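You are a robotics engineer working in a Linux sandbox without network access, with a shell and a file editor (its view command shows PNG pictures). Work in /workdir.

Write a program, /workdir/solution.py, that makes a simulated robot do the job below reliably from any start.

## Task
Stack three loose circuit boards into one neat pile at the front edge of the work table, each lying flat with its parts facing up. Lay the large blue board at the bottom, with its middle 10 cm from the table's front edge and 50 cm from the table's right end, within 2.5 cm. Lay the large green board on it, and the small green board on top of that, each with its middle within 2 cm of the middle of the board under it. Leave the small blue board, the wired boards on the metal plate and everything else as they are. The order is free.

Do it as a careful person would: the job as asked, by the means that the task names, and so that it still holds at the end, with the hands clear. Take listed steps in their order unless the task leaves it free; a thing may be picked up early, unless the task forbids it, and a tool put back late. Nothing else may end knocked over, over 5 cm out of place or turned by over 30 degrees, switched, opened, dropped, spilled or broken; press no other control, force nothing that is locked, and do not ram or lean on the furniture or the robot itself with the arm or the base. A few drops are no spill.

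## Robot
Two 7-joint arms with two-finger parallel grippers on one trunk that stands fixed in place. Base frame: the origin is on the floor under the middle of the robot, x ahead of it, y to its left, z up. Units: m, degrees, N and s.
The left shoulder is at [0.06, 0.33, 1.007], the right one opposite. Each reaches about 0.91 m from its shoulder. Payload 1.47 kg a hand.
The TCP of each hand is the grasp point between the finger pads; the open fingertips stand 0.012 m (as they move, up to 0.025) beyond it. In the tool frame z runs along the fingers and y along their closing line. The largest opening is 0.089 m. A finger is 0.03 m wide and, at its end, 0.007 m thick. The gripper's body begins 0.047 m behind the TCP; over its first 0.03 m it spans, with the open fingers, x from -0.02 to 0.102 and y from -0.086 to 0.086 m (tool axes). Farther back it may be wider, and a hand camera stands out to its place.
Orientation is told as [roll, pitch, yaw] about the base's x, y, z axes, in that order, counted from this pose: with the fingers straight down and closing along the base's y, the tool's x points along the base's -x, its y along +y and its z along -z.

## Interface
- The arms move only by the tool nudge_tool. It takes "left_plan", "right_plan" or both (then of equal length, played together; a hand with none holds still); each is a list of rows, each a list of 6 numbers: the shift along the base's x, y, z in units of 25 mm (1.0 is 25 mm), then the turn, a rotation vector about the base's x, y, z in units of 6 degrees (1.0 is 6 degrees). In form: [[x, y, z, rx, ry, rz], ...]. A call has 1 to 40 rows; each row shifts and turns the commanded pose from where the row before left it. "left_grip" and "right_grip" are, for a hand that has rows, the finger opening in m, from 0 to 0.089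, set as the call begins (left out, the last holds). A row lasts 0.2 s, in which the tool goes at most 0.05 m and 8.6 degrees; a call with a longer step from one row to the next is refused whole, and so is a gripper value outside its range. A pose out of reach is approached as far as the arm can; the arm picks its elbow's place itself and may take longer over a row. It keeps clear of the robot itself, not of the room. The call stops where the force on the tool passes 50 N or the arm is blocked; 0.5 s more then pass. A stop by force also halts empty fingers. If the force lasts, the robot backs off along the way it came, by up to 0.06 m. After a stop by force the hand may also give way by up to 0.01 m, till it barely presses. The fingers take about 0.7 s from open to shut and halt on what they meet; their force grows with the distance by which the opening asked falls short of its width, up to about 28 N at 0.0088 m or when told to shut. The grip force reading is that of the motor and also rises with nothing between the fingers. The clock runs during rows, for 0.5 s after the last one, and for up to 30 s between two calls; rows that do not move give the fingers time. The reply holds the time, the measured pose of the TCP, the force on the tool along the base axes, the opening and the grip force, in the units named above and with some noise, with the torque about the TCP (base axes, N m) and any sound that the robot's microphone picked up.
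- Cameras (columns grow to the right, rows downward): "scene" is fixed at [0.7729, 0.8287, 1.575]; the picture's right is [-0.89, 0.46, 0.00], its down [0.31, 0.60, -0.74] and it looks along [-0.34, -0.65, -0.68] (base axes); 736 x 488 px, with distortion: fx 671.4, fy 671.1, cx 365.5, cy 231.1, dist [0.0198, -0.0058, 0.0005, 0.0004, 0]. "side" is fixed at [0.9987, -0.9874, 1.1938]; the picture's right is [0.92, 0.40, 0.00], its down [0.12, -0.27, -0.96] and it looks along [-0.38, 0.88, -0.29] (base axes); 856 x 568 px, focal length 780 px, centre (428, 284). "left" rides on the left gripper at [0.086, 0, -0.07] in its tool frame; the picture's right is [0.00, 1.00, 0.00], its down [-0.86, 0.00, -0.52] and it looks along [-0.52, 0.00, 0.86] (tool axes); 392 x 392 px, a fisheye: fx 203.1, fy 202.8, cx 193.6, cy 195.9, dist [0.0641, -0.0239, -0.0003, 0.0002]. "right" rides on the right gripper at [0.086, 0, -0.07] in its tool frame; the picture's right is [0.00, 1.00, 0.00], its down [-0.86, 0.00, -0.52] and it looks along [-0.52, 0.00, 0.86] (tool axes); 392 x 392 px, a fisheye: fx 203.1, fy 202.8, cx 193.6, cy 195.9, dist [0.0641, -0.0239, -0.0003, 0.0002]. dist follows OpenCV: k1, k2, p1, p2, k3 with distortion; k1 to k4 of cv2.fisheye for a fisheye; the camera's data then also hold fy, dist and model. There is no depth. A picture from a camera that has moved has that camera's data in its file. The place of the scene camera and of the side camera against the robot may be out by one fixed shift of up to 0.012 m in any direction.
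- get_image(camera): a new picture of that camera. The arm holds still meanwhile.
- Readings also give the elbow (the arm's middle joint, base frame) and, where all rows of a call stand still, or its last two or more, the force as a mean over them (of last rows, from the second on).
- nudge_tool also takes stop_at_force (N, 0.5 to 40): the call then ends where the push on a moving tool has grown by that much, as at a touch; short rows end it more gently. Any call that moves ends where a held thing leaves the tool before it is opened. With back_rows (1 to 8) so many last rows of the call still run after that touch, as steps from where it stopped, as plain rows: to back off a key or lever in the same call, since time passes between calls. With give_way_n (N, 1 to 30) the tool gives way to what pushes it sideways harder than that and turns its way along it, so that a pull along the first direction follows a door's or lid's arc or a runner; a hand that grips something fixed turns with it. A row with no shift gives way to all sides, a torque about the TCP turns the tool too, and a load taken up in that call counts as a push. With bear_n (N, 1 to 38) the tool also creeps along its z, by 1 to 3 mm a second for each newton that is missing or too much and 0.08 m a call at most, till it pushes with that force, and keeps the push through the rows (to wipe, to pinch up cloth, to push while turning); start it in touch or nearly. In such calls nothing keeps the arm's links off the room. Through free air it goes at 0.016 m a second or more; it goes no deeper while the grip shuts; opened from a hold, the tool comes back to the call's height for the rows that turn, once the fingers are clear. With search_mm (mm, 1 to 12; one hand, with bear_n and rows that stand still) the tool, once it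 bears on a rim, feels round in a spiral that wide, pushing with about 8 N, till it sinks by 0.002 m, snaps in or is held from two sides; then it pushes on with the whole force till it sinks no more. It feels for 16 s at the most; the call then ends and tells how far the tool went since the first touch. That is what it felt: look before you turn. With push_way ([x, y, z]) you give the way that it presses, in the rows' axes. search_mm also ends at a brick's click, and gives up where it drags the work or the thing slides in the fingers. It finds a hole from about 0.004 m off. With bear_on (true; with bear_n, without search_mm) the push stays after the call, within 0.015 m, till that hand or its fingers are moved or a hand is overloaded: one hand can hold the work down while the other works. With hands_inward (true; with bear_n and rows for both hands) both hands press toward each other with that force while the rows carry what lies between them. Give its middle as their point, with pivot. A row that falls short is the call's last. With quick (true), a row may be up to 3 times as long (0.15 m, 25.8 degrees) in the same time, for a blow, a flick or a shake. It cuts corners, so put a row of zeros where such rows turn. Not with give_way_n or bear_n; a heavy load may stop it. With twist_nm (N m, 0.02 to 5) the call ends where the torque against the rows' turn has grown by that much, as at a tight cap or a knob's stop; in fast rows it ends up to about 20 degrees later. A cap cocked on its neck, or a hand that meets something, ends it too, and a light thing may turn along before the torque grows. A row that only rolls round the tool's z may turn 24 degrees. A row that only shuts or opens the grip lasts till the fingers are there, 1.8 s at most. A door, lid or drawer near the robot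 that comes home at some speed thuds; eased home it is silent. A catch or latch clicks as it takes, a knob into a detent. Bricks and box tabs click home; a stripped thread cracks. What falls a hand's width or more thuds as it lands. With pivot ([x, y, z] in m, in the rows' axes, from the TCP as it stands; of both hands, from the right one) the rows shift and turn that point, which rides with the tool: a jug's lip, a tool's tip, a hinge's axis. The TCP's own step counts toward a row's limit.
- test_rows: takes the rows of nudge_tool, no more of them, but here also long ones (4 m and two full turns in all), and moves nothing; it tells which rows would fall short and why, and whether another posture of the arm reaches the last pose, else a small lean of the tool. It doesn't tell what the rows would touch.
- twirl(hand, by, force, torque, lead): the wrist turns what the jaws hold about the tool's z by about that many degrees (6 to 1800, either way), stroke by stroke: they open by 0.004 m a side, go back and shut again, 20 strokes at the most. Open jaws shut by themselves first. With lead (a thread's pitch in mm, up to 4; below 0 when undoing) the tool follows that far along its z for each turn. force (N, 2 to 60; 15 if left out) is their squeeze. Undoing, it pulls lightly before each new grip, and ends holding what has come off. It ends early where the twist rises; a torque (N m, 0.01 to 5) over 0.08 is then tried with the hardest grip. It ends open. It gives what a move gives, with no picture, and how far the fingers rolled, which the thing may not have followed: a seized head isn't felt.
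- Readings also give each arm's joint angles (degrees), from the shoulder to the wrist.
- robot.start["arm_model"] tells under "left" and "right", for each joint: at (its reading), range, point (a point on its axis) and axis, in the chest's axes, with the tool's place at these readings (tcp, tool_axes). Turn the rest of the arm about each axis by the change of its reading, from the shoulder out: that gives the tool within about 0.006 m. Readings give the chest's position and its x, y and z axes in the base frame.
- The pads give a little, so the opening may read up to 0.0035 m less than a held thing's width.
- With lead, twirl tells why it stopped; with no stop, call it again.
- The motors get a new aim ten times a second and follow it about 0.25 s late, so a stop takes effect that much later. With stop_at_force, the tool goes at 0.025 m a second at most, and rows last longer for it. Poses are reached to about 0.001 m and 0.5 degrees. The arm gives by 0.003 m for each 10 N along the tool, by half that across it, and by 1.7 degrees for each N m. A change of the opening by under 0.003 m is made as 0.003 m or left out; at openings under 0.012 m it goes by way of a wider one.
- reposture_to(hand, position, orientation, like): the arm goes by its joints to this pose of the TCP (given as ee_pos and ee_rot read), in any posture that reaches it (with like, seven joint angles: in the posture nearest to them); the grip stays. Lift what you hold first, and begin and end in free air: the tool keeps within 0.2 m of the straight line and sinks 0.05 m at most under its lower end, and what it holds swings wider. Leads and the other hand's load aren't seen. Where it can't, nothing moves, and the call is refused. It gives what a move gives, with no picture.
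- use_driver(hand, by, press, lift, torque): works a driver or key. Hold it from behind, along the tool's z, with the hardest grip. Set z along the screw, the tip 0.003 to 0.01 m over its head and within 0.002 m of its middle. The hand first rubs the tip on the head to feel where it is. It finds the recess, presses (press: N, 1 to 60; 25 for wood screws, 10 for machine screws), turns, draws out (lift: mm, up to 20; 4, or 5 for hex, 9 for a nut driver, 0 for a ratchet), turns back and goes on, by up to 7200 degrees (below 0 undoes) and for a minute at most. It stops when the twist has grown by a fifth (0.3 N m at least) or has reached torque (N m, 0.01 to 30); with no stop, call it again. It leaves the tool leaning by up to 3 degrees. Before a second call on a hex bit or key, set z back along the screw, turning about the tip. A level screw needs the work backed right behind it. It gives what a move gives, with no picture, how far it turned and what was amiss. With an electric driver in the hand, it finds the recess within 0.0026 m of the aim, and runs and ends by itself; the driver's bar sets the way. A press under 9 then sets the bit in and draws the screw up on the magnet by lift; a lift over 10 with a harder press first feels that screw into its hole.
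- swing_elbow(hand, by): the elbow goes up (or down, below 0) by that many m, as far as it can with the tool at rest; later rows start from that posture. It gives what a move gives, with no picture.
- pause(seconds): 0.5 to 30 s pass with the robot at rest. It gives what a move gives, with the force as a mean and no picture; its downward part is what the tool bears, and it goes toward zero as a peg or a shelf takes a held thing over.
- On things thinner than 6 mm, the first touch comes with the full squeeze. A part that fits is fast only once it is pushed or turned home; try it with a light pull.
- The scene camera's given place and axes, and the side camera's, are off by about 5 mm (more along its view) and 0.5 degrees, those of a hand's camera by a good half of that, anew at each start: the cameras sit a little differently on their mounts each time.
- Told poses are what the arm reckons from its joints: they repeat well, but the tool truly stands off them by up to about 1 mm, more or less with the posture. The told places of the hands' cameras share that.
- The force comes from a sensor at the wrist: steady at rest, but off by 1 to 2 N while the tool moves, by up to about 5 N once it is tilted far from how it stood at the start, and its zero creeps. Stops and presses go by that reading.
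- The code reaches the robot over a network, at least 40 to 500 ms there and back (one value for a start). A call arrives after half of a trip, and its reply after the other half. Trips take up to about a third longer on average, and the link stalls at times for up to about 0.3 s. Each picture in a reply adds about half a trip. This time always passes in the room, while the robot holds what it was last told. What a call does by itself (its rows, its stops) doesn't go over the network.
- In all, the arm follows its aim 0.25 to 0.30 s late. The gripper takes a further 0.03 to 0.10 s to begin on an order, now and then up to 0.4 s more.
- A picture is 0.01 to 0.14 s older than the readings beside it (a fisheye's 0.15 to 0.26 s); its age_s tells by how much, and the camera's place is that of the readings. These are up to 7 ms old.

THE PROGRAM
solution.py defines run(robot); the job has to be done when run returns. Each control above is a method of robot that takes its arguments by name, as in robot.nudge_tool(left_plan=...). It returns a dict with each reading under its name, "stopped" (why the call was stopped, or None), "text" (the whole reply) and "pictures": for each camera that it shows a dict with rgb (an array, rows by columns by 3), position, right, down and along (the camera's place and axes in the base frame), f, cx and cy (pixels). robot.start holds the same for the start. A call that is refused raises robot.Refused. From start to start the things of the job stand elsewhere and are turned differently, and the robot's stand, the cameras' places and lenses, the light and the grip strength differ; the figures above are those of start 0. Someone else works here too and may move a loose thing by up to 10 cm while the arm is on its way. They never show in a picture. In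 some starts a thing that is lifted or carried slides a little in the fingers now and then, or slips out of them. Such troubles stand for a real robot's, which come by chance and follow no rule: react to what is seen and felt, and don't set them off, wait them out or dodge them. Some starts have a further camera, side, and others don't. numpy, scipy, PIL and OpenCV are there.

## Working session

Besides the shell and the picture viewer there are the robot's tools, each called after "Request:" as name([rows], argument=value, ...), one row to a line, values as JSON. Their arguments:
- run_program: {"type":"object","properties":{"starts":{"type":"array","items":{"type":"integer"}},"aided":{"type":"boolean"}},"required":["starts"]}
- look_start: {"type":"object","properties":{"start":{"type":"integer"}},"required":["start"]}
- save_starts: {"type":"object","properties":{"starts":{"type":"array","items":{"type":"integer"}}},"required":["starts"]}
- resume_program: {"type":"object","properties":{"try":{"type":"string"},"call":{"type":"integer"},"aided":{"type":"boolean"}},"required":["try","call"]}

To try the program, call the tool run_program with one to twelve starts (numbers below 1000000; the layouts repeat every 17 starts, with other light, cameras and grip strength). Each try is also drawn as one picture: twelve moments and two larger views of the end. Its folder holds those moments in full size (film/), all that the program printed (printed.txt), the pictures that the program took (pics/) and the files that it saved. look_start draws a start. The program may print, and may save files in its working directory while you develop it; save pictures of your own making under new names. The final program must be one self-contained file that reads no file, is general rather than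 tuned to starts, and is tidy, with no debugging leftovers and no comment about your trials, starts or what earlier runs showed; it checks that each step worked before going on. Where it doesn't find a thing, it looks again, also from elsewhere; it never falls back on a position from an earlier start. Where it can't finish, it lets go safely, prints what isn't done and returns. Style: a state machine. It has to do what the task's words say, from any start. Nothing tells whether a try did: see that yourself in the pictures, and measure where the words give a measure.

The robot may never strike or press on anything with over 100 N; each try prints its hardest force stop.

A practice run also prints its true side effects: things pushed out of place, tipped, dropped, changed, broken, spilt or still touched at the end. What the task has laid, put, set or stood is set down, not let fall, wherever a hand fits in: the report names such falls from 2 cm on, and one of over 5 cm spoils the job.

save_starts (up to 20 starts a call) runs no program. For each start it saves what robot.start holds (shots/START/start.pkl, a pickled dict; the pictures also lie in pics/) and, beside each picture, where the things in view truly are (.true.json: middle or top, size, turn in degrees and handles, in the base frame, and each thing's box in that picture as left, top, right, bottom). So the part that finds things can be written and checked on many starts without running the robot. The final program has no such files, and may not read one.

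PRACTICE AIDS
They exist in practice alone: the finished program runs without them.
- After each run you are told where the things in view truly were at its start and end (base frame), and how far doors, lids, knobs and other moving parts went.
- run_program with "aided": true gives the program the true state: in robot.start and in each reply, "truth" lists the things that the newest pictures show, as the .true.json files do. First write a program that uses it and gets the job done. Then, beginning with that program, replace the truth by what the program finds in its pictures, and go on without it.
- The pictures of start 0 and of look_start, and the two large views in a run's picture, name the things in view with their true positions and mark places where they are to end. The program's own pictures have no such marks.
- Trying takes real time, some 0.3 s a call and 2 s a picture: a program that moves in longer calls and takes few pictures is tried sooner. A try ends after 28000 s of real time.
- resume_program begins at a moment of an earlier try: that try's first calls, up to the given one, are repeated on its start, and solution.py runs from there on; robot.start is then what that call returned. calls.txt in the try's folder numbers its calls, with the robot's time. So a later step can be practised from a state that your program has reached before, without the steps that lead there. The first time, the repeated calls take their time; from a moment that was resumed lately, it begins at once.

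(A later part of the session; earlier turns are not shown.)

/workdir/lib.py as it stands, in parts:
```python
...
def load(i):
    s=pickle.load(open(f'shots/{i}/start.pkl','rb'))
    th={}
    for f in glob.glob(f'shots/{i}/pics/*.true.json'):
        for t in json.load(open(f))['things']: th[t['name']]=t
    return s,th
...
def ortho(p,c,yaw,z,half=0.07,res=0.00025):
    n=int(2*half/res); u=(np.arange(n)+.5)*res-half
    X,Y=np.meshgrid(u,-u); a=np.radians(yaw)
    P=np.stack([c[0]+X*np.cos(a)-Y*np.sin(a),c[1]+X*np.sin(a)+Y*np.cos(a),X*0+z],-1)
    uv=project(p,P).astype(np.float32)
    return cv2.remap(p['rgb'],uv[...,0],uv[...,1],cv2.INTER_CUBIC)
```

```bash
cd /workdir; ls runs/002_start0 runs/002_start0/pics; cut -c1-420 runs/002_start0/printed.txt; head -20 runs/002_start0/calls.txt | cut -c1-200
```

```text
runs/002_start0:
calls.txt
film
film.png
p01_right_a.pkl
p02_right_b.pkl
p03_right_c.pkl
p04_right_d.pkl
p05_right_e.pkl
p06_scene_.pkl
pics
printed.txt
solution.py

runs/002_start0/pics:
000_left.json
000_left.png
000_right.json
000_right.png
000_scene.json
000_scene.png
000_side.json
000_side.png
002_right.json
002_right.png
005_right.json
005_right.png
007_right.json
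007_right.png
009_right.json
009_right.png
031_right.json
031_right.png
065_scene.json
065_scene.png
[{'name': 'video board', 'centre': [0.716, 0.29, 0.767], 'size': [0.1, 0.099, 0.013], 'yaw': 121.0, 'tilt': 0, 'foot_top_z': [0.76, 0.773]}, {'name': 'work table', 'centre': [0.994, 0.4, 0.38], 'size': [1.7, 0.888, 0.76], 'yaw': -90.0, 'tilt': 0, 'foot_top_z': [0.0, 0.76]}, {'name': 'sound board', 'centre': [0.722, -0.168, 0.767], 'size': [0.1, 0.099, 0.013], 'yaw': -107.0, 'tilt': 0, 'foot_top_z': [0.76, 0.773]}, {'
3.0 right [ 0.722 -0.168  0.96 ] -> [0.7222, -0.167, 0.9615] [0.1, 0.1, -16.8] F [0.0, 0.0, 0.1] w 0.0888 0.2 q [30.8, 57.3, -47.9, 41.1, 38.8, 92.2, -161.6] None []
time_s: 3.0
left_ee_pos: [0.336, 0.6208, 0.985]
left_ee_rot: [0.0, 0.0, 0.0]
left_ft_force: [0.1, -0.4, -0.3]
left_wrist_torque: [0.06, 0.02, 0.0]
left_width: 0.0888
left_gripper_force: 0.1
left_joint angles: [-43.1, -13.8, -3.2, 128.5, -0.8, 65.3, 134.2]
left_elbow: [0.0441, 0.319, 1.304]
right_ee_pos: [0.7222, -0.167, 0.9615]
right_ee_rot: [0.1, 0.1, -16.8]
right_ft_force: [0.0, 0.0, 0.1]
right_wrist_torque: [-0.01, 0.01, 0.0]
right_width: 0.0888
right_gripper_force: 0.2
right_joint angles: [30.8, 57.3, -47.9, 41.1, 38.8, 92.2, -161.6]
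right_elbow: [0.3079, -0.227, 1.1361]
right joints allow a turn about the tool's z of: [340.0, -10.0]
chest position: [-0.0, 0.0001, 1.007]
chest axes: [[1.0, 0.0, 0.0], [0.0, 1.0, 0.0], [0.0, 0.0, 1.0]]
dict_keys(['stopped', 'text', 'time_s', 'left_ee_pos', 'left_ee_rot', 'left_ft_force', 'left_wrist_torque', 'left_width', 'left_gripper_force', 'left_joint angles', 'left_elbow', 'right_ee_pos', 'right_ee_rot', 'right_ft_force', 'right_wrist_torque', 'right_width', 'right_gripper_force', 'right_joint angles', 'right_elbow', "right joints allow a turn about the tool's z of", 'chest position', 'chest axes', 'truth', 'p
taken
dict_keys(['stopped', 'text', 'taken', 'truth', 'pictures'])
5.5 right [ 0.722 -0.168  0.88 ] -> [0.7225, -0.1689, 0.8789] [-0.1, -0.1, -17.3] F [-0.1, 0.0, 0.1] w 0.0888 0.1 q [37.6, 58.6, -49.5, 57.1, 41.2, 79.4, -165.6] None []
7.0 right [ 0.722 -0.168  0.82 ] -> [0.7216, -0.168, 0.8192] [0.0, -0.1, -16.7] F [0.1, 0.1, 0.4] w 0.0888 0.1 q [38.3, 61.3, -46.6, 62.0, 42.0, 72.1, -167.3] None []
8.9 right None -> [0.7215, -0.1679, 0.8194] [0.0, -0.1, -16.7] F [0.2, 0.0, 0.1] w 0.0195 0.1 q [38.4, 61.3, -46.7, 62.1, 42.0, 72.0, -167.3] None []
11.6 right [ 0.62 -0.25  0.8 ] -> [0.6206, -0.2486, 0.8005] [0.0, -0.1, -16.9] F [-0.1, 0.1, 0.0] w 0.0883 0.1 q [44.0, 38.3, -41.5, 103.2, 32.0, 50.7, -175.3] None []
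13.3 right None -> [0.6199, -0.2497, 0.8004] [0.0, -0.1, -17.0] F [-0.1, 0.0, 0.0] w 0.0883 0.0 q [44.0, 38.2, -41.5, 103.4, 32.0, 50.6, -175.4] None []
17.5 right [ 0.62 -0.25  0.76] -> [0.6201, -0.2496, 0.7717] [0.0, -0.1, -17.0] F [-0.1, 0.1, 0.7] w 0.0888 0.4 q [31.6, 36.5, -26.2, 104.5, 22.2, 44.1, -169.3] stopped in row 17 (right hand): the force on the tool changed by as much as was asked; the commanded pose now lies on the row's line, as far along as the tool got []
time_s: 17.5
left_ee_pos: [0.336, 0.6207, 0.985]
left_ee_rot: [0.0, 0.0, 0.0]
left_ft_force: [0.1, -0.4, -0.1]
left_wrist_torque: [0.07, 0.01, 0.0]
left_width: 0.0888
left_gripper_force: 0.1
left_joint angles: [-43.1, -13.8, -3.2, 128.5, -0.8, 65.3, 134.2]
left_elbow: [0.0441, 0.319, 1.304]
right_ee_pos: [0.6201, -0.2496, 0.7717]
right_ee_rot: [0.0, -0.1, -17.0]
right_ft_force: [-0.1, 0.1, 0.7]
right_wrist_torque: [-0.02, 0.01, -0.01]
right_width: 0.0888
right_gripper_force: 0.4
right_joint angles: [31.6, 36.5, -26.2, 104.5, 22.2, 44.1, -169.3]
right_elbow: [0.2532, -0.2388, 1.214]
right joints allow a turn about the tool's z of: [360.0, -50.0]
chest position: [-0.0, 0.0001, 1.007]
chest axes: [[1.0, 0.0, 0.0], [0.0, 1.0, 0.0], [0.0, 0.0, 1.0]]
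stopped in row 17 (right hand): the force on the tool changed by as much as was asked; the commanded pose now lies on the row's line, as far along as the tool got
18.5 right [ 0.62 -0.25  0.8 ] -> [0.6186, -0.2502, 0.7997] [0.0, -0.1, -16.9] F [-0.3, -0.1, -0.4] w 0.0883 0.1 q [32.2, 33.1, -27.2, 104.7, 20.0, 46.9, -168.0] None []
19.9 right [ 0.62 -0.25  0.8 ] -> [0.6208, -0.2497, 0.8003] [0.2, 0.4, -16.9] F [-0.1, 0.1, -0.1] w 0.0696 0.0 q [31.7, 33.6, -26.9, 103.6, 20.2, 47.8, -168.2] None []
20.9 right None -> [0.6208, -0.2497, 0.8004] [0.2, 0.4, -16.9] F [-0.1, 0.0, -0.1] w 0.0696 0.2 q [31.7, 33.6, -26.9, 103.6, 20.2, 47.8, -168.2] None []
24.4 right [ 0.62 -0.25  0.76] -> [0.6211, -0.25, 0.7782] [0.0, 0.1, -17.3] F [-0.2, 0.0, 0.6] w 0.0696 0.5 q [30.8, 35.8, -25.6, 104.1, 21.0, 45.0, -168.4] stopped in row 14 (right hand): the force on the tool changed by as much as was asked; the commanded pose now lies on the row's line, as far along as the tool got []
time_s: 24.4
left_ee_pos: [0.336, 0.6207, 0.985]
left_ee_rot: [0.0, 0.0, 0.0]
left_ft_force: [0.1, -0.6, -0.1]
left_wrist_torque: [0.09, 0.02, 0.0]
left_width: 0.0888
left_gripper_force: 0.0
left_joint angles: [-43.1, -13.8, -3.2, 128.5, -0.8, 65.3, 134.2]
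left_elbow: [0.0441, 0.319, 1.304]
right_ee_pos: [0.6211, -0.25, 0.7782]
right_ee_rot: [0.0, 0.1, -17.3]
right_ft_force: [-0.2, 0.0, 0.6]
right_wrist_torque: [-0.01, -0.01, 0.0]
right_width: 0.0696
right_gripper_force: 0.5
right_joint angles: [30.8, 35.8, -25.6, 104.1, 21.0, 45.0, -168.4]
right_elbow: [0.252, -0.2418, 1.217]
right joints allow a turn about the tool's z of: [360.0, -50.0]
chest position: [-0.0, 0.0001, 1.007]
chest axes: [[1.0, 0.0, 0.0], [0.0, 1.0, 0.0], [0.0, 0.0, 1.0]]
stopped in row 14 (right hand): the force on the tool changed by as much as was asked; the commanded pose now lies on the row's line, as far along as the tool got
25.3 right [ 0.62 -0.25  0.8 ] -> [0.6201, -0.2505, 0.8] [-0.1, -0.2, -16.8] F [-0.1, -0.2, 0.0] w 0.0696 0.1 q [31.5, 33.0, -26.3, 104.5, 19.2, 46.7, -167.6] None []
26.8 right [ 0.62 -0.25  0.8 ] -> [0.6196, -0.2496, 0.8003] [0.0, 0.1, -17.1] F [-0.2, -0.2, 0.0] w 0.0203 0.0 q [31.4, 33.1, -26.2, 104.2, 19.3, 47.2, -167.4] None []
27.7 right None -> [0.6196, -0.2496, 0.8003] [0.0, 0.1, -17.1] F [-0.1, -0.2, 0.0] w 0.0203 0.1 q [31.4, 33.1, -26.2, 104.2, 19.3, 47.2, -167.4] None []
30.5 right [ 0.62 -0.25  0.76] -> [0.6196, -0.2489, 0.7846] [0.0, 0.1, -17.1] F [-0.3, 0.0, 0.4] w 0.0203 0.1 q [30.6, 34.7, -25.2, 104.4, 19.9, 45.4, -167.7] stopped in row 10 (right hand): the force on the tool changed by as much as was asked; the commanded pose now lies on the row's line, as far along as the tool got []
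time_s: 30.5
left_ee_pos: [0.336, 0.6207, 0.985]
left_ee_rot: [0.0, 0.0, 0.0]
left_ft_force: [0.1, -0.6, -0.2]
left_wrist_torque: [0.09, 0.02, 0.0]
left_width: 0.0888
left_gripper_force: 0.1
left_joint angles: [-43.1, -13.8, -3.2, 128.5, -0.8, 65.3, 134.2]
left_elbow: [0.0441, 0.319, 1.304]
right_ee_pos: [0.6196, -0.2489, 0.7846]
right_ee_rot: [0.0, 0.1, -17.1]
right_ft_force: [-0.3, 0.0, 0.4]
right_wrist_torque: [-0.01, -0.04, 0.0]
right_width: 0.0203
right_gripper_force: 0.1
right_joint angles: [30.6, 34.7, -25.2, 104.4, 19.9, 45.4, -167.7]
right_elbow: [0.2482, -0.244, 1.221]
right joints allow a turn about the tool's z of: [360.0, -50.0]
chest position: [-0.0, 0.0001, 1.007]
chest axes: [[1.0, 0.0, 0.0], [0.0, 1.0, 0.0], [0.0, 0.0, 1.0]]
stopped in row 10 (right hand): the force on the tool changed by as much as was asked; the commanded pose now lies on the row's line, as far along as the tool got
31.5 right [ 0.62 -0.25  0.8 ] -> [0.6199, -0.2502, 0.7993] [0.0, 0.1, -17.1] F [-0.2, -0.2, 0.0] w 0.0203 0.0 q [30.7, 33.1, -25.6, 104.2, 18.8, 47.1, -167.2] None []
32.4 right [ 0.62 -0.25  0.8 ] -> [0.6203, -0.2508, 0.8007] [0.0, 0.1, -17.1] F [-0.4, -0.1, 0.2] w 0.0 20.7 q [30.7, 33.0, -25.6, 104.1, 18.8, 47.2, -167.1] None []
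33.4 right None -> [0.6203, -0.2508, 0.8006] [0.0, 0.1, -17.1] F [-0.3, -0.2, 0.2] w 0.0 20.8 q [30.7, 33.0, -25.6, 104.1, 18.8, 47.2, -167.1] None []
36.3 right [ 0.62 -0.25  0.76] -> [0.6205, -0.2505, 0.7839] [0.0, 0.1, -17.1] F [-0.4, 0.0, 0.2] w 0.0 21.2 q [29.8, 34.7, -24.5, 104.3, 19.5, 45.2, -167.6] stopped in row 11 (right hand): the force on the tool changed by as much as was asked; the commanded pose now lies on the row's line, as far along as the tool got []
time_s: 36.3
left_ee_pos: [0.336, 0.6207, 0.985]
left_ee_rot: [0.0, 0.0, 0.0]
left_ft_force: [0.1, -0.6, -0.3]
left_wrist_torque: [0.1, 0.03, 0.01]
left_width: 0.0888
left_gripper_force: 0.1
left_joint angles: [-43.1, -13.8, -3.2, 128.5, -0.8, 65.3, 134.2]
left_elbow: [0.0441, 0.319, 1.304]
right_ee_pos: [0.6205, -0.2505, 0.7839]
right_ee_rot: [0.0, 0.1, -17.1]
right_ft_force: [-0.4, 0.0, 0.2]
right_wrist_torque: [0.0, -0.05, -0.01]
right_width: 0.0
right_gripper_force: 21.2
right_joint angles: [29.8, 34.7, -24.5, 104.3, 19.5, 45.2, -167.6]
right_elbow: [0.2502, -0.2459, 1.2211]
right joints allow a turn about the tool's z of: [360.0, -50.0]
chest position: [-0.0, 0.0001, 1.007]
chest axes: [[1.0, 0.0, 0.0], [0.0, 1.0, 0.0], [0.0, 0.0, 1.0]]
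stopped in row 11 (right hand): the force on the tool changed by as much as was asked; the commanded pose now lies on the row's line, as far along as the tool got
37.2 right [ 0.62 -0.25  0.8 ] -> [0.6196, -0.2494, 0.7993] [-0.1, -0.3, -16.6] F [-0.4, -0.2, 0.0] w 0.0 21.2 q [30.5, 32.7, -24.9, 104.7, 18.0, 46.3, -166.9] None []
39.5 right [ 0.7518 -0.1457  0.805 ] -> [0.7515, -0.146, 0.805] [0.2, 0.2, -17.2] F [-0.1, 0.0, 0.0] w 0.0 20.7 q [21.3, 67.4, -17.9, 40.0, 17.4, 74.4, -153.4] None []
44.1 right [ 0.7518 -0.1457  0.775 ] -> [0.752, -0.1462, 0.7891] [0.3, 0.1, -17.2] F [-0.4, 0.0, 1.1] w 0.0 20.9 q [21.4, 68.3, -17.5, 41.1, 17.4, 72.3, -153.5] stopped in row 19 (right hand): the force on the tool changed by as much as was asked; the commanded pose now lies on the row's line, as far along as the tool got []
pcb ^^^
45.3 right [ 0.7518 -0.1457  0.805 ] -> [0.7516, -0.1456, 0.8049] [-0.3, -0.2, -16.7] F [-0.2, -0.4, -0.3] w 0.0 21.2 q [21.4, 67.6, -17.7, 39.7, 16.5, 74.4, -153.3] None []
46.3 right [ 0.7444 -0.1288  0.805 ] -> [0.7441, -0.1292, 0.8045] [0.0, 0.1, -17.1] F [-0.2, -0.1, 0.0] w 0.0 20.9 q [23.1, 65.9, -17.4, 43.0, 16.6, 72.9, -152.0] None []
49.0 right [ 0.7444 -0.1288  0.775 ] -> [0.7447, -0.1294, 0.7972] [0.1, 0.1, -17.1] F [0.1, 0.1, 0.5] w 0.0 21.4 q [23.0, 66.4, -17.1, 43.2, 16.6, 72.1, -152.1] stopped in row 10 (right hand): the force on the tool changed by as much as was asked; the commanded pose now lies on the row's line, as far along as the tool got []
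hdr ^^^
50.1 right [ 0.7444 -0.1288  0.805 ] -> [0.7441, -0.1289, 0.8044] [0.1, 0.1, -17.1] F [0.1, 0.0, 0.2] w 0.0 21.1 q [23.0, 66.0, -17.1, 42.6, 16.4, 73.0, -151.9] None []
51.5 right [ 0.7187 -0.213   0.805 ] -> [0.7184, -0.2119, 0.8054] [0.3, 0.1, -17.0] F [-0.1, 0.0, 0.1] w 0.0 21.1 q [21.2, 51.1, -17.4, 70.0, 15.7, 61.1, -160.7] None []
54.4 right [ 0.7187 -0.213   0.775 ] -> [0.7187, -0.2123, 0.797] [0.1, 0.1, -17.1] F [0.2, 0.0, 0.9] w 0.0 20.4 q [21.0, 51.8, -17.2, 70.0, 15.6, 60.4, -160.6] stopped in row 11 (right hand): the force on the tool changed by as much as was asked; the commanded pose now lies on the row's line, as far along as the tool got []
hdr ^^^
55.4 right [ 0.7187 -0.213   0.805 ] -> [0.7183, -0.213, 0.8046] [-0.5, -0.3, -17.1] F [0.1, 0.0, -0.1] w 0.0 21.0 q [21.5, 51.1, -17.6, 70.2, 14.9, 60.9, -160.0] None []
56.7 right [ 0.7536 -0.1808  0.805 ] -> [0.754, -0.1808, 0.8054] [0.1, 0.0, -16.7] F [0.2, -0.1, 0.1] w 0.0 21.2 q [18.7, 63.9, -15.5, 46.1, 14.7, 71.4, -156.4] None []
60.7 right [ 0.7536 -0.1808  0.775 ] -> [0.7543, -0.1807, 0.7914] [0.1, 0.0, -16.7] F [0.0, 0.0, 0.8] w 0.0 21.7 q [18.6, 64.8, -15.1, 46.8, 14.7, 69.7, -156.5] stopped in row 16 (right hand): the force on the tool changed by as much as was asked; the commanded pose now lies on the row's line, as far along as the tool got []
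chip ^^^
61.8 right [ 0.7536 -0.1808  0.805 ] -> [0.7536, -0.1811, 0.8047] [0.1, 0.0, -17.2] F [-0.1, -0.1, 0.3] w 0.0 21.2 q [18.6, 63.6, -15.1, 46.8, 14.4, 70.9, -155.9] None []
63.0 right [ 0.713  -0.1632  0.805 ] -> [0.7125, -0.1626, 0.8052] [0.1, -0.1, -17.2] F [-0.2, -0.2, 0.3] w 0.0 20.9 q [24.0, 51.9, -15.4, 68.1, 13.8, 61.6, -155.2] None []
66.5 right [ 0.713  -0.1632  0.775 ] -> [0.7125, -0.1629, 0.7941] [0.1, 0.0, -17.2] F [-0.1, -0.2, 0.8] w 0.0 21.0 q [23.7, 52.8, -15.0, 68.3, 13.8, 60.5, -155.2] stopped in row 14 (right hand): the force on the tool changed by as much as was asked; the commanded pose now lies on the row's line, as far along as the tool got []
caps ^^^
67.4 right [ 0.713  -0.1632  0.805 ] -> [0.713, -0.1636, 0.8052] [0.1, 0.0, -16.7] F [0.0, -0.1, 0.1] w 0.0 20.3 q [23.5, 52.0, -14.9, 67.9, 13.4, 61.7, -155.6] None []
68.4 right [ 0.7155 -0.1378  0.805 ] -> [0.7164, -0.139, 0.8045] [-0.5, 0.0, -16.9] F [-0.1, -0.3, 0.2] w 0.0 20.8 q [24.7, 55.0, -14.5, 62.4, 12.6, 64.4, -152.4] None []
72.3 right [ 0.7155 -0.1378  0.775 ] -> [0.7164, -0.1379, 0.7908] [0.1, 0.1, -17.1] F [-0.2, -0.2, 0.8] w 0.0 21.1 q [24.4, 55.8, -13.8, 63.3, 13.0, 62.4, -152.6] stopped in row 16 (right hand): the force on the tool changed by as much as was asked; the commanded pose now lies on the row's line, as far along as the tool got []
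smalldip ^^^
73.4 right [ 0.7155 -0.1378  0.805 ] -> [0.7147, -0.1373, 0.8044] [0.1, 0.1, -17.1] F [0.2, 0.0, 0.0] w 0.0 20.7 q [24.4, 54.3, -13.8, 63.6, 12.6, 63.5, -152.4] None []
74.7 right [ 0.6791 -0.1852  0.805 ] -> [0.6787, -0.1855, 0.8057] [-0.1, -0.1, -16.6] F [0.0, 0.0, 0.2] w 0.0 20.9 q [23.8, 43.2, -14.3, 83.1, 11.7, 55.2, -156.9] None []
78.7 right [ 0.6791 -0.1852  0.775 ] -> [0.6796, -0.1855, 0.7925] [-0.2, 0.0, -17.1] F [-0.1, -0.1, 0.7] w 0.0 21.4 q [23.6, 44.6, -13.9, 83.0, 11.8, 54.0, -156.4] stopped in row 16 (right hand): the force on the tool changed by as much as was asked; the commanded pose now lies on the row's line, as far along as the tool got []
box ^^^
79.8 right [ 0.6801 -0.1852  0.805 ] -> [0.6798, -0.1851, 0.8048] [-0.2, 0.0, -17.1] F [0.0, -0.1, 0.2] w 0.0 21.9 q [23.6, 43.5, -14.0, 82.7, 11.4, 55.3, -156.1] None []
81.5 right [ 0.6877 -0.1467  0.805 ] -> [0.6879, -0.1481, 0.8055] [0.3, -0.1, -16.6] F [-0.1, 0.0, 0.0] w 0.0 21.2 q [24.9, 46.6, -12.6, 76.9, 11.0, 57.4, -153.2] None []
86.5 right [ 0.6877 -0.1467  0.775 ] -> [0.6884, -0.1484, 0.7862] [0.2, -0.1, -17.1] F [0.3, 0.1, 0.6] w 0.0 22.4 q [24.5, 48.4, -12.0, 77.0, 11.1, 55.5, -152.8] stopped in row 21 (right hand): the force on the tool changed by as much as was asked; the commanded pose now lies on the row's line, as far along as the tool got []
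smd ^^^
87.6 right [ 0.6877 -0.1467  0.805 ] -> [0.6876, -0.1462, 0.8046] [-0.3, 0.0, -17.1] F [0.1, 0.1, 0.3] w 0.0 21.0 q [24.8, 47.1, -12.2, 76.1, 10.3, 58.1, -152.0] None []
{'stopped': None, 'text': 'right hand would fall short: row 1 (row 1: the arm is stretched; short by 0.129 m and 0.0 degrees; no clear posture reaches the last pose from here)', 'right hand would fall short': 'row 1 (row 1: the arm is stretched; short by 0.129 m and 0.0 degrees; no clear posture reaches the last pose from here)', 'truth': [{'name': 'video board', 'centre': [0.716, 0.29, 0.767], 'size': [0.1, 0.099, 0
1 3.0 s nudge_tool
2 3.3 s get_image
3 5.5 s nudge_tool
4 5.8 s get_image
5 7.0 s nudge_tool
6 7.3 s get_image
7 8.9 s nudge_tool
8 9.2 s get_image
9 11.6 s nudge_tool
10 13.3 s nudge_tool
11 17.5 s nudge_tool
12 18.5 s nudge_tool
13 19.9 s nudge_tool
14 20.9 s nudge_tool
15 24.4 s nudge_tool
16 25.3 s nudge_tool
17 26.8 s nudge_tool
18 27.7 s nudge_tool
19 30.5 s nudge_tool
20 31.5 s nudge_tool
```

View /workdir/runs/002_start0/film.png

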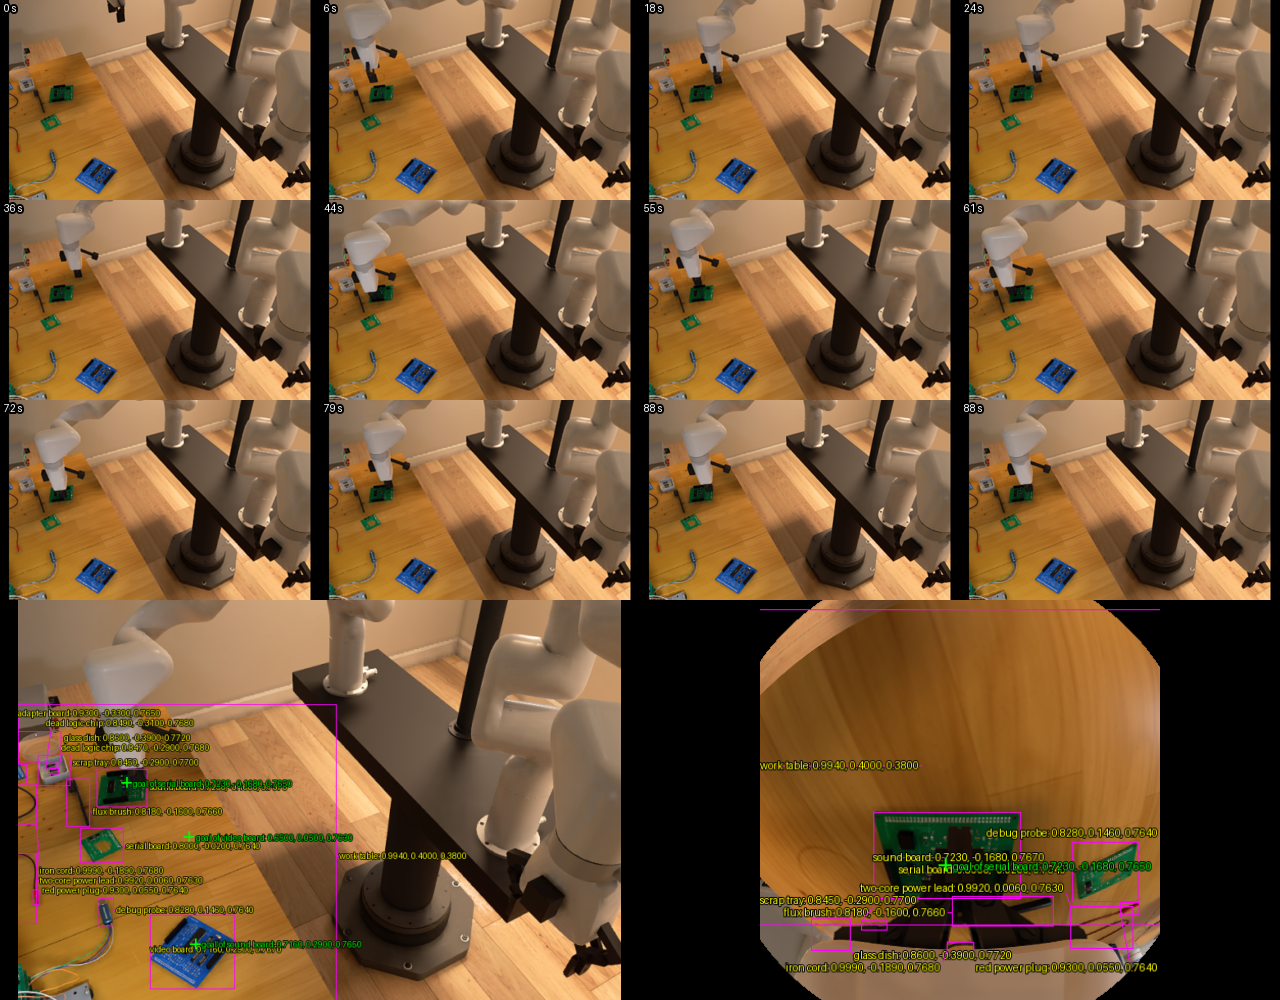

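```bash
cd /workdir; python3 -c "
from lib import *
fs=sorted(glob.glob('runs/002_start0/p0[1-5]*.pkl'))
a=[];b=[]
for f in fs[:4]:
    d=pickle.load(open(f,'rb')); p=d['pic']; t=d['truth']['sound board']
    a.append(cv2.resize(p['rgb'],(500,500),interpolation=cv2.INTER_CUBIC)); b.append(ortho(p,t['centre'],t['yaw'],0.7616,half=0.0625))
Image.fromarray(np.vstack([np.hstack(a),np.hstack(b)])).save('pics/o.png')
"
```

```text
(no output)
```

View /workdir/pics/o.png

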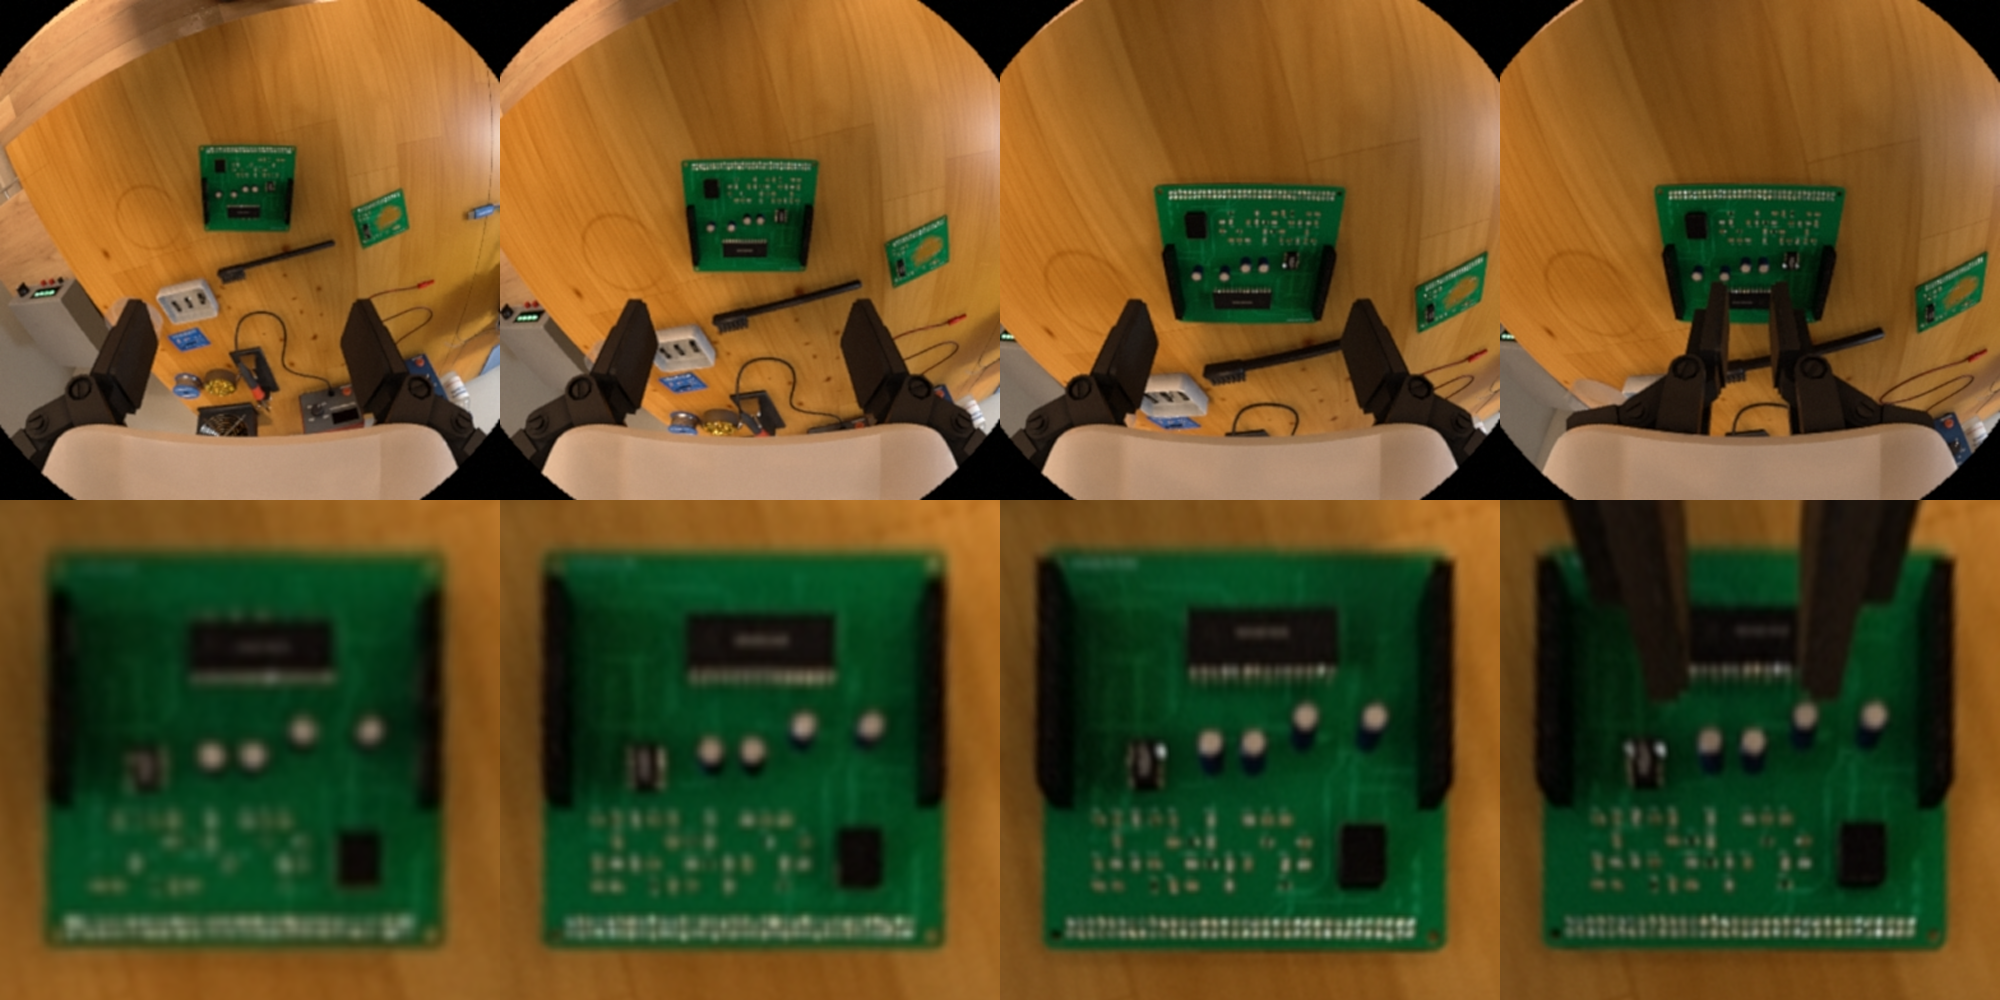

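```bash
cd /workdir; python3 -c "
from lib import *
for i in range(17):
    s,th=load(i)
    T=th['work table']['centre']; f=T[0]-.444; r=T[1]-.85
    out=[]
    for n in ['video board','sound board','serial board']:
        c=th[n]['centre']; out.append('(%.3f %.3f L%.3f R%.3f)'%(c[0]-f,c[1]-r,np.hypot(c[0]-.06,c[1]-.33),np.hypot(c[0]-.06,c[1]+.33)))
    print(i,round(f,2),round(r,2),*out, s['left_joint angles'],s['right_joint angles'])
"
```

```text
0 0.55 -0.45 (0.166 0.740 L0.657 R0.903) (0.172 0.282 L0.828 R0.682) (0.250 0.430 L0.819 R0.802) [-43.1, -13.8, -3.2, 128.5, -0.8, 65.3, 134.2] [81.9, -29.6, -47.8, 119.2, -21.8, 82.3, -138.8]
1 0.6 -0.5 (0.156 0.756 L0.700 R0.910) (0.118 0.260 L0.871 R0.664) (0.250 0.430 L0.885 R0.832) [-39.3, 7.4, -3.4, 99.5, 0.5, 73.1, 137.3] [83.0, -21.6, -51.0, 121.9, -17.4, 72.8, -140.6]
2 0.6 -0.55 (0.134 0.743 L0.688 R0.853) (0.180 0.283 L0.935 R0.723) (0.265 0.491 L0.894 R0.849) [-27.0, 7.5, -13.7, 98.0, 1.9, 74.6, 138.9] [88.3, -48.5, -55.9, 126.9, -38.5, 86.5, -133.3]
3 0.5 -0.55 (0.177 0.685 L0.647 R0.773) (0.188 0.242 L0.895 R0.628) (0.288 0.423 L0.860 R0.756) [-22.9, 32.1, 55.8, 88.4, -27.2, 74.0, -143.7] [93.4, -33.0, -82.5, 118.3, -35.0, 70.4, -154.5]
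4 0.5 -0.55 (0.168 0.735 L0.625 R0.797) (0.159 0.247 L0.871 R0.600) (0.250 0.449 L0.814 R0.727) [-34.9, 7.4, -2.8, 99.5, 0.2, 73.1, 141.8] [91.6, -22.0, -75.4, 123.3, -23.7, 64.5, -152.1]
5 0.55 -0.55 (0.165 0.698 L0.680 R0.811) (0.123 0.224 L0.898 R0.613) (0.261 0.440 L0.870 R0.783) [-23.7, 7.5, -13.3, 98.7, 1.7, 74.0, 142.7] [-56.7, 40.2, 82.9, 96.1, -40.4, 80.8, -148.2]
6 0.55 -0.5 (0.198 0.703 L0.700 R0.870) (0.176 0.199 L0.917 R0.667) (0.256 0.438 L0.843 R0.793) [-36.2, 8.4, -3.6, 104.6, 0.6, 67.1, 140.0] [88.4, -28.5, -75.8, 122.7, -29.9, 68.0, -153.2]
7 0.5 -0.55 (0.136 0.732 L0.595 R0.771) (0.149 0.257 L0.857 R0.590) (0.251 0.510 L0.784 R0.749) [40.5, -11.6, -13.1, 114.7, -2.7, 76.6, -151.8] [-54.4, 41.8, 82.1, 98.2, -42.4, 78.7, -144.6]
8 0.55 -0.5 (0.133 0.719 L0.633 R0.830) (0.134 0.285 L0.828 R0.635) (0.269 0.456 L0.846 R0.811) [39.9, -14.3, -14.0, 117.2, -3.6, 76.8, -152.9] [83.3, -18.1, -51.0, 120.1, -14.8, 72.1, -141.6]
9 0.55 -0.5 (0.139 0.732 L0.637 R0.843) (0.119 0.236 L0.851 R0.613) (0.250 0.430 L0.841 R0.784) [-38.1, 7.5, -3.3, 99.9, 0.5, 72.6, 138.5] [109.9, -40.7, -87.5, 100.1, -40.9, 83.8, -151.6]
10 0.55 -0.45 (0.169 0.692 L0.665 R0.873) (0.116 0.277 L0.788 R0.626) (0.250 0.430 L0.819 R0.802) [88.6, -28.6, -67.7, 125.0, -28.3, 69.3, -145.7] [39.9, -6.8, -11.3, 121.6, -1.5, 65.1, -150.7]
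11 0.55 -0.45 (0.176 0.714 L0.669 R0.892) (0.165 0.210 L0.868 R0.661) (0.250 0.430 L0.819 R0.802) [-53.4, -15.5, 8.1, 118.1, 2.2, 77.2, 134.0] [83.2, -20.4, -50.8, 120.6, -16.4, 73.2, -141.0]
12 0.6 -0.5 (0.134 0.725 L0.682 R0.873) (0.139 0.288 L0.869 R0.689) (0.267 0.454 L0.890 R0.856) [-39.1, 8.2, -3.9, 103.6, 0.6, 68.2, 136.8] [83.3, -19.1, -51.4, 121.5, -15.6, 71.3, -141.3]
13 0.5 -0.5 (0.157 0.708 L0.609 R0.804) (0.123 0.242 L0.814 R0.568) (0.261 0.457 L0.794 R0.757) [40.1, -11.7, -13.2, 119.0, -2.8, 72.5, -152.0] [77.8, -36.0, -45.1, 123.1, -24.7, 84.5, -138.7]
14 0.6 -0.5 (0.162 0.721 L0.710 R0.892) (0.168 0.232 L0.927 R0.711) (0.253 0.497 L0.860 R0.858) [-38.6, 7.5, -3.3, 99.6, 0.4, 72.9, 137.9] [81.3, -31.4, -47.8, 121.6, -23.0, 81.3, -138.4]
15 0.5 -0.45 (0.158 0.715 L0.602 R0.844) (0.143 0.250 L0.788 R0.597) (0.256 0.510 L0.747 R0.798) [-55.1, -15.4, 7.6, 121.0, 2.1, 74.3, 131.7] [83.1, -20.4, -49.9, 117.7, -16.0, 76.2, -141.0]
16 0.5 -0.5 (0.130 0.729 L0.579 R0.798) (0.133 0.242 L0.821 R0.578) (0.254 0.488 L0.774 R0.763) [107.4, -34.5, -78.3, 119.1, -35.5, 72.5, -136.4] [82.4, -24.6, -51.0, 124.2, -19.8, 72.9, -139.8]
```

```bash
cd /workdir; cat > exbase.py <<'E'
import numpy as np, pickle
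from scipy.spatial.transform import Rotation as Rot
R0=np.diag([-1.,1,-1])
SH={'left':np.array([.06,.33,1.007]),'right':np.array([.06,-.33,1.007])}
SG={'left':-1,'right':1}
def Rz(a): return Rot.from_euler('z',a,degrees=True).as_matrix()
def tool(yaw,pitch=0): return Rot.from_euler('xyz',[0,pitch,yaw],degrees=True).as_matrix()@R0
def az(h,p): return np.degrees(np.arctan2(p[1]-SH[h][1],p[0]-SH[h][0]))
def near(a,ref): return ref+(a-ref+180)%360-180
def stretch(h,p,yaw,pitch=0):
    z=tool(yaw,pitch)[:,2]; d=SH[h]-(np.array(p)-0.2468*z); a=d@z
    return np.hypot(a,np.linalg.norm(d-a*z)-0.076)
class H:
    def __init__(s,robot):
        s.r=robot; s.last=dict(robot.start); s.truth={}; s.note(robot.start); s.n=0
    def note(s,rep):
        s.last.update({k:v for k,v in rep.items()})
        for t in rep.get('truth',[]) or []: s.truth[t['name']]=t
        return rep
    def pose(s,h):
        return np.array(s.last[h+'_ee_pos']), Rot.from_euler('xyz',s.last[h+'_ee_rot'],degrees=True).as_matrix()@R0
    def yaw(s,h):
        return near(s.last[h+'_ee_rot'][2],az(h,s.pose(h)[0])+180-SG[h]*s.last[h+'_joint angles'][6])
    def rows(s,h,p,yaw,pitch,step=0.04,turn=8):
        p0,Q=s.pose(h); d=np.array(p)-p0; y0=s.yaw(h); t0=s.last[h+'_ee_rot'][1]
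        yaw=near(yaw,az(h,p)+180)
        n=int(max(1,np.ceil(np.linalg.norm(d)/step),np.ceil(np.hypot(yaw-y0,pitch-t0)/turn)))
        n=min(n,40); rows=[]
        for i in range(1,n+1):
            R=tool(y0+(yaw-y0)*i/n,t0+(pitch-t0)*i/n)
            w=np.degrees(Rot.from_matrix(R@Q.T).as_rotvec()); Q=R
            rows.append(list(map(float,list(d/n/0.025)+list(w/6))))
        return rows
    def move(s,h,p,yaw,pitch=0,grip=None,step=0.04,**k):
        a={h+'_plan':s.rows(h,p,yaw,pitch,step)}
        if grip is not None: a[h+'_grip']=grip
        rep=s.note(s.r.nudge_tool(**a,**k)); s.show(h,rep,p,round(stretch(h,p,yaw,pitch),3)); return rep
    def grip(s,h,g):
        rep=s.note(s.r.nudge_tool(**{h+'_plan':[[0]*6],h+'_grip':g})); s.show(h,rep); return rep
    def show(s,h,rep,p=None,x=''):
        print(round(rep['time_s'],1),h[0],None if p is None else np.round(p,4),x,'->',rep[h+'_ee_pos'],rep[h+'_ee_rot'],'F',rep[h+'_ft_force'],'w',rep[h+'_width'],rep[h+'_gripper_force'],'q',[round(v) for v in rep[h+'_joint angles']],(rep['stopped'] or '')[:75])
    def pic(s,cam,tag=''):
        rep=s.note(s.r.get_image(camera=cam)); s.n+=1
        pickle.dump(dict(pic=rep['pictures'][cam],truth=dict(s.truth),last={k:v for k,v in s.last.items() if k not in('pictures','truth')}),open(f'p{s.n:02d}_{cam}_{tag}.pkl','wb'))
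        print('  pic',s.n,tag,[(n[:3],t['centre'],t['yaw'],t['tilt'],t['foot_top_z']) for n,t in s.truth.items() if n in('video board','sound board','serial board') and n.split()[0] in tag])
        return rep
    def at(s,name,x,y,z):
        t=s.truth[name]; v=Rz(t['yaw'])@[x,y,0]
        return np.array([t['centre'][0]+v[0],t['centre'][1]+v[1],z])
E
cat exbase.py > solution.py; cat >> solution.py <<'E'
def pickplace(s,h,n,ridges,goal,base,opening):
    tag=n.split()[0]
    best=None
    for x,y,zt in ridges:
        p=s.at(n,x,y,0.76+0.0245+zt)
        for k in(0,180):
            yaw=near(s.truth[n]['yaw']+90+k,az(h,p)+180)
            if abs(yaw-az(h,p)-180)>150: continue
            c=max(0,stretch(h,p,yaw)-0.635)*1e5+abs(yaw-az(h,p)-180)*.1+zt*1e4
            if best is None or c<best[0]: best=(c,x,y,zt,yaw,p)
    c,x,y,zt,yaw,p=best; print(n,best)
    s.move(h,p+[0,0,0.06],yaw,grip=opening); s.pic(h,tag+'_hover')
    s.move(h,p+[0,0,0.015],yaw)
    s.move(h,p,yaw,step=0.003,stop_at_force=3); s.pic(h,tag+'_down')
    s.grip(h,0.0); s.pic(h,tag+'_closed')
    rel=s.truth[n]['yaw']-yaw
    lift=base-0.76+0.015
    s.move(h,p+[0,0,lift],yaw,step=0.008); s.pic(h,tag+'_lifted')
    by=0 if x<0 else 180
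    q=np.array([*goal,p[2]+lift])+Rz(by)@[x,y,0]; y2=by-rel
    s.move(h,q,y2,step=0.025); s.pic(h,tag+'_over')
    s.move(h,q-[0,0,0.02],y2,step=0.001,stop_at_force=2); s.pic(h,tag+'_set')
    s.grip(h,opening); s.pic(h,tag+'_free')
    s.move(h,q+[0,0,0.05],y2); s.pic(h,tag+'_after')
    s.move(h,[0.5,SH[h][1],0.95],180,grip=0.089)
def run(robot):
    s=H(robot); T=s.truth['work table']['centre']; goal=[T[0]-.344,T[1]-.35]
    for h in SH:
        s.move(h,[0.5,SH[h][1],0.98],180); s.pic(h,'home')
    pickplace(s,'left','video board',[(-.045,0.002,0.003),(.045,0.002,0.008)],goal,0.76,0.02)
    pickplace(s,'right','sound board',[(-.045,0.002,0.003),(.045,0.002,0.004)],goal,0.773,0.016)
    h='right'; n='serial board'
    c=s.at(n,0,0,0.7616); a=az(h,c); u=Rz(a)@[1,0,0]
    pitch=45; yaw=a+180
    tip=tool(yaw,pitch)@[-0.015,0,0.0245]
    p=c-0.015*u-tip
    s.move(h,p+[-.03,0,0.08],yaw,pitch,grip=0.089); s.pic(h,'serial_look')
    s.move(h,p+[0,0,0.015],yaw,pitch,grip=0.0); s.pic(h,'serial_hover')
    s.move(h,p-[0,0,0.006],yaw,pitch,step=0.001,stop_at_force=3); s.pic(h,'serial_touch'); s.pic('side','serial')
    p=s.pose(h)[0]-[0,0,0.001]
    d=np.array([goal[0]+0.02,goal[1]-0.15,0])-[c[0],c[1],0]
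    for k in range(1,4):
        s.move(h,p+d*k/3,yaw,pitch,step=0.008); s.pic(h,'serial_drag')
    s.move(h,p+d+[0,0,0.08],yaw,pitch,grip=0.089); s.pic(h,'serial_look')
    pickplace(s,'right',n,[(.023,0.004,0.002)],goal,0.783,0.025)
    s.pic('side','video sound serial'); s.pic('scene','video sound serial')
E
```

```text
(no output)
```

Request:
run_program(starts=[14], aided=true)

```text
start 14: the program ran to its end; ended at 111 s after 75 calls; force stops 0; side effects: none; picture: runs/003_start14/film.png
truly, at the start (base frame, m): video board middle [0.762, 0.221, 0.767], turned 87.0 degrees; work table middle [1.044, 0.35, 0.38], turned -90.0 degrees; sound board middle [0.768, -0.268, 0.767], turned -93.0 degrees; serial board middle [0.853, -0.003, 0.764], turned 89.0 degrees
truly, at the end (base frame, m): video board middle [0.701, 0.001, 0.767], turned 176.0 degrees; work table middle [1.044, 0.35, 0.38], turned -90.0 degrees; sound board middle [0.728, -0.23, 0.767], turned -91.0 degrees; serial board middle [0.699, 0.001, 0.771], turned -180.0 degrees; flux brush middle [0.868, -0.21, 0.766], turned -90.0 degrees; dead logic chip middle [0.895, -0.32, 0.768], turned -95.0 degrees; scrap tray middle [0.895, -0.34, 0.77], turned -90.0 degrees; dead logic chip middle [0.897, -0.34, 0.768], turned -89.0 degrees; dead logic chip middle [0.899, -0.36, 0.768], turned -83.0 degrees
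F [-0.1, -0.1, -0.3] w 0.0243 0.0 q [31, 57, -28, 54, 24, 73, 9] 
  pic 27 serial_hover [('ser', [0.725, -0.142, 0.764], 89.0, 0, [0.76, 0.767])]
88.0 r [ 0.7214 -0.1189  0.8015] 0.62 -> [0.7212, -0.1187, 0.8017] [0.0, 0.2, 179.1] F [0.1, 0.2, -0.2] w 0.0243 0.1 q [31, 60, -26, 57, 25, 68, 8] 
90.2 r [ 0.7214 -0.1189  0.7865] 0.619 -> [0.7218, -0.1185, 0.7893] [-0.3, 0.0, 179.1] F [0.0, 0.0, 0.5] w 0.025 0.4 q [31, 61, -26, 57, 25, 66, 8] stopped in row 6 (right hand): the force on the tool changed by as much as 
  pic 28 serial_down [('ser', [0.726, -0.141, 0.764], 89.0, 0, [0.76, 0.767])]
91.9 r None  -> [0.7212, -0.1192, 0.7894] [0.0, -0.3, 179.1] F [-0.3, 0.1, 0.2] w 0.0064 20.3 q [31, 61, -26, 56, 25, 67, 8] 
  pic 29 serial_closed [('ser', [0.726, -0.144, 0.764], 89.0, 0, [0.76, 0.767])]
93.9 r [ 0.7214 -0.1189  0.8245] 0.622 -> [0.7213, -0.1188, 0.8245] [0.0, -0.3, 179.0] F [-0.1, 0.1, -0.4] w 0.0064 20.5 q [31, 59, -26, 55, 24, 71, 9] 
  pic 30 serial_lifted [('ser', [0.726, -0.144, 0.799], 89.0, 0, [0.795, 0.802])]
98.2 r [ 0.677  -0.004   0.8245] 0.625 -> [0.6767, -0.0033, 0.8253] [-0.1, 0.0, -90.1] F [0.0, 0.1, -0.4] w 0.0064 20.8 q [32, 57, -9, 54, 8, 69, -65] 
  pic 31 serial_over [('ser', [0.701, 0.001, 0.799], 180.0, 0, [0.795, 0.803])]
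103.5 r [ 0.677  -0.004   0.8045] 0.623 -> [0.6762, -0.0035, 0.8042] [-0.1, 0.0, -90.1] F [-0.2, 0.2, -0.4] w 0.0064 20.4 q [34, 59, -11, 55, 10, 67, -66] 
  pic 32 serial_set [('ser', [0.7, 0.001, 0.778], 180.0, 0, [0.774, 0.782])]
105.0 r None  -> [0.6763, -0.0035, 0.8045] [-0.1, 0.0, -90.1] F [0.0, 0.3, -0.2] w 0.025 0.1 q [34, 59, -11, 55, 10, 67, -66] 
  pic 33 serial_free [('ser', [0.699, 0.001, 0.771], -180.0, 1, [0.767, 0.775])]
106.5 r [ 0.677  -0.004   0.8745] 0.632 -> [0.6772, -0.0044, 0.8737] [0.2, 0.3, -90.1] F [-0.3, -0.5, -0.4] w 0.025 0.0 q [33, 55, -11, 50, 9, 75, -66] 
  pic 34 serial_after [('ser', [0.699, 0.001, 0.771], -180.0, 1, [0.767, 0.775])]
109.9 r [ 0.5  -0.33  0.95] 0.411 -> [0.4996, -0.3293, 0.9509] [0.0, 0.0, -179.9] F [-0.2, -0.1, -0.2] w 0.089 0.0 q [35, -6, -34, 125, -4, 60, 3] 
  pic 35 video sound serial [('vid', [0.701, 0.001, 0.767], 176.0, 0, [0.76, 0.773]), ('sou', [0.728, -0.23, 0.767], -91.0, 0, [0.76, 0.773]), ('ser', [0.699, 0.001, 0.771], -180.0, 1, [0.767, 0.775])]
  pic 36 video sound serial [('vid', [0.701, 0.001, 0.767], 176.0, 0, [0.76, 0.773]), ('sou', [0.728, -0.23, 0.767], -91.0, 0, [0.76, 0.773]), ('ser', [0.699, 0.001, 0.771], -180.0, 1, [0.767, 0.775])]
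```

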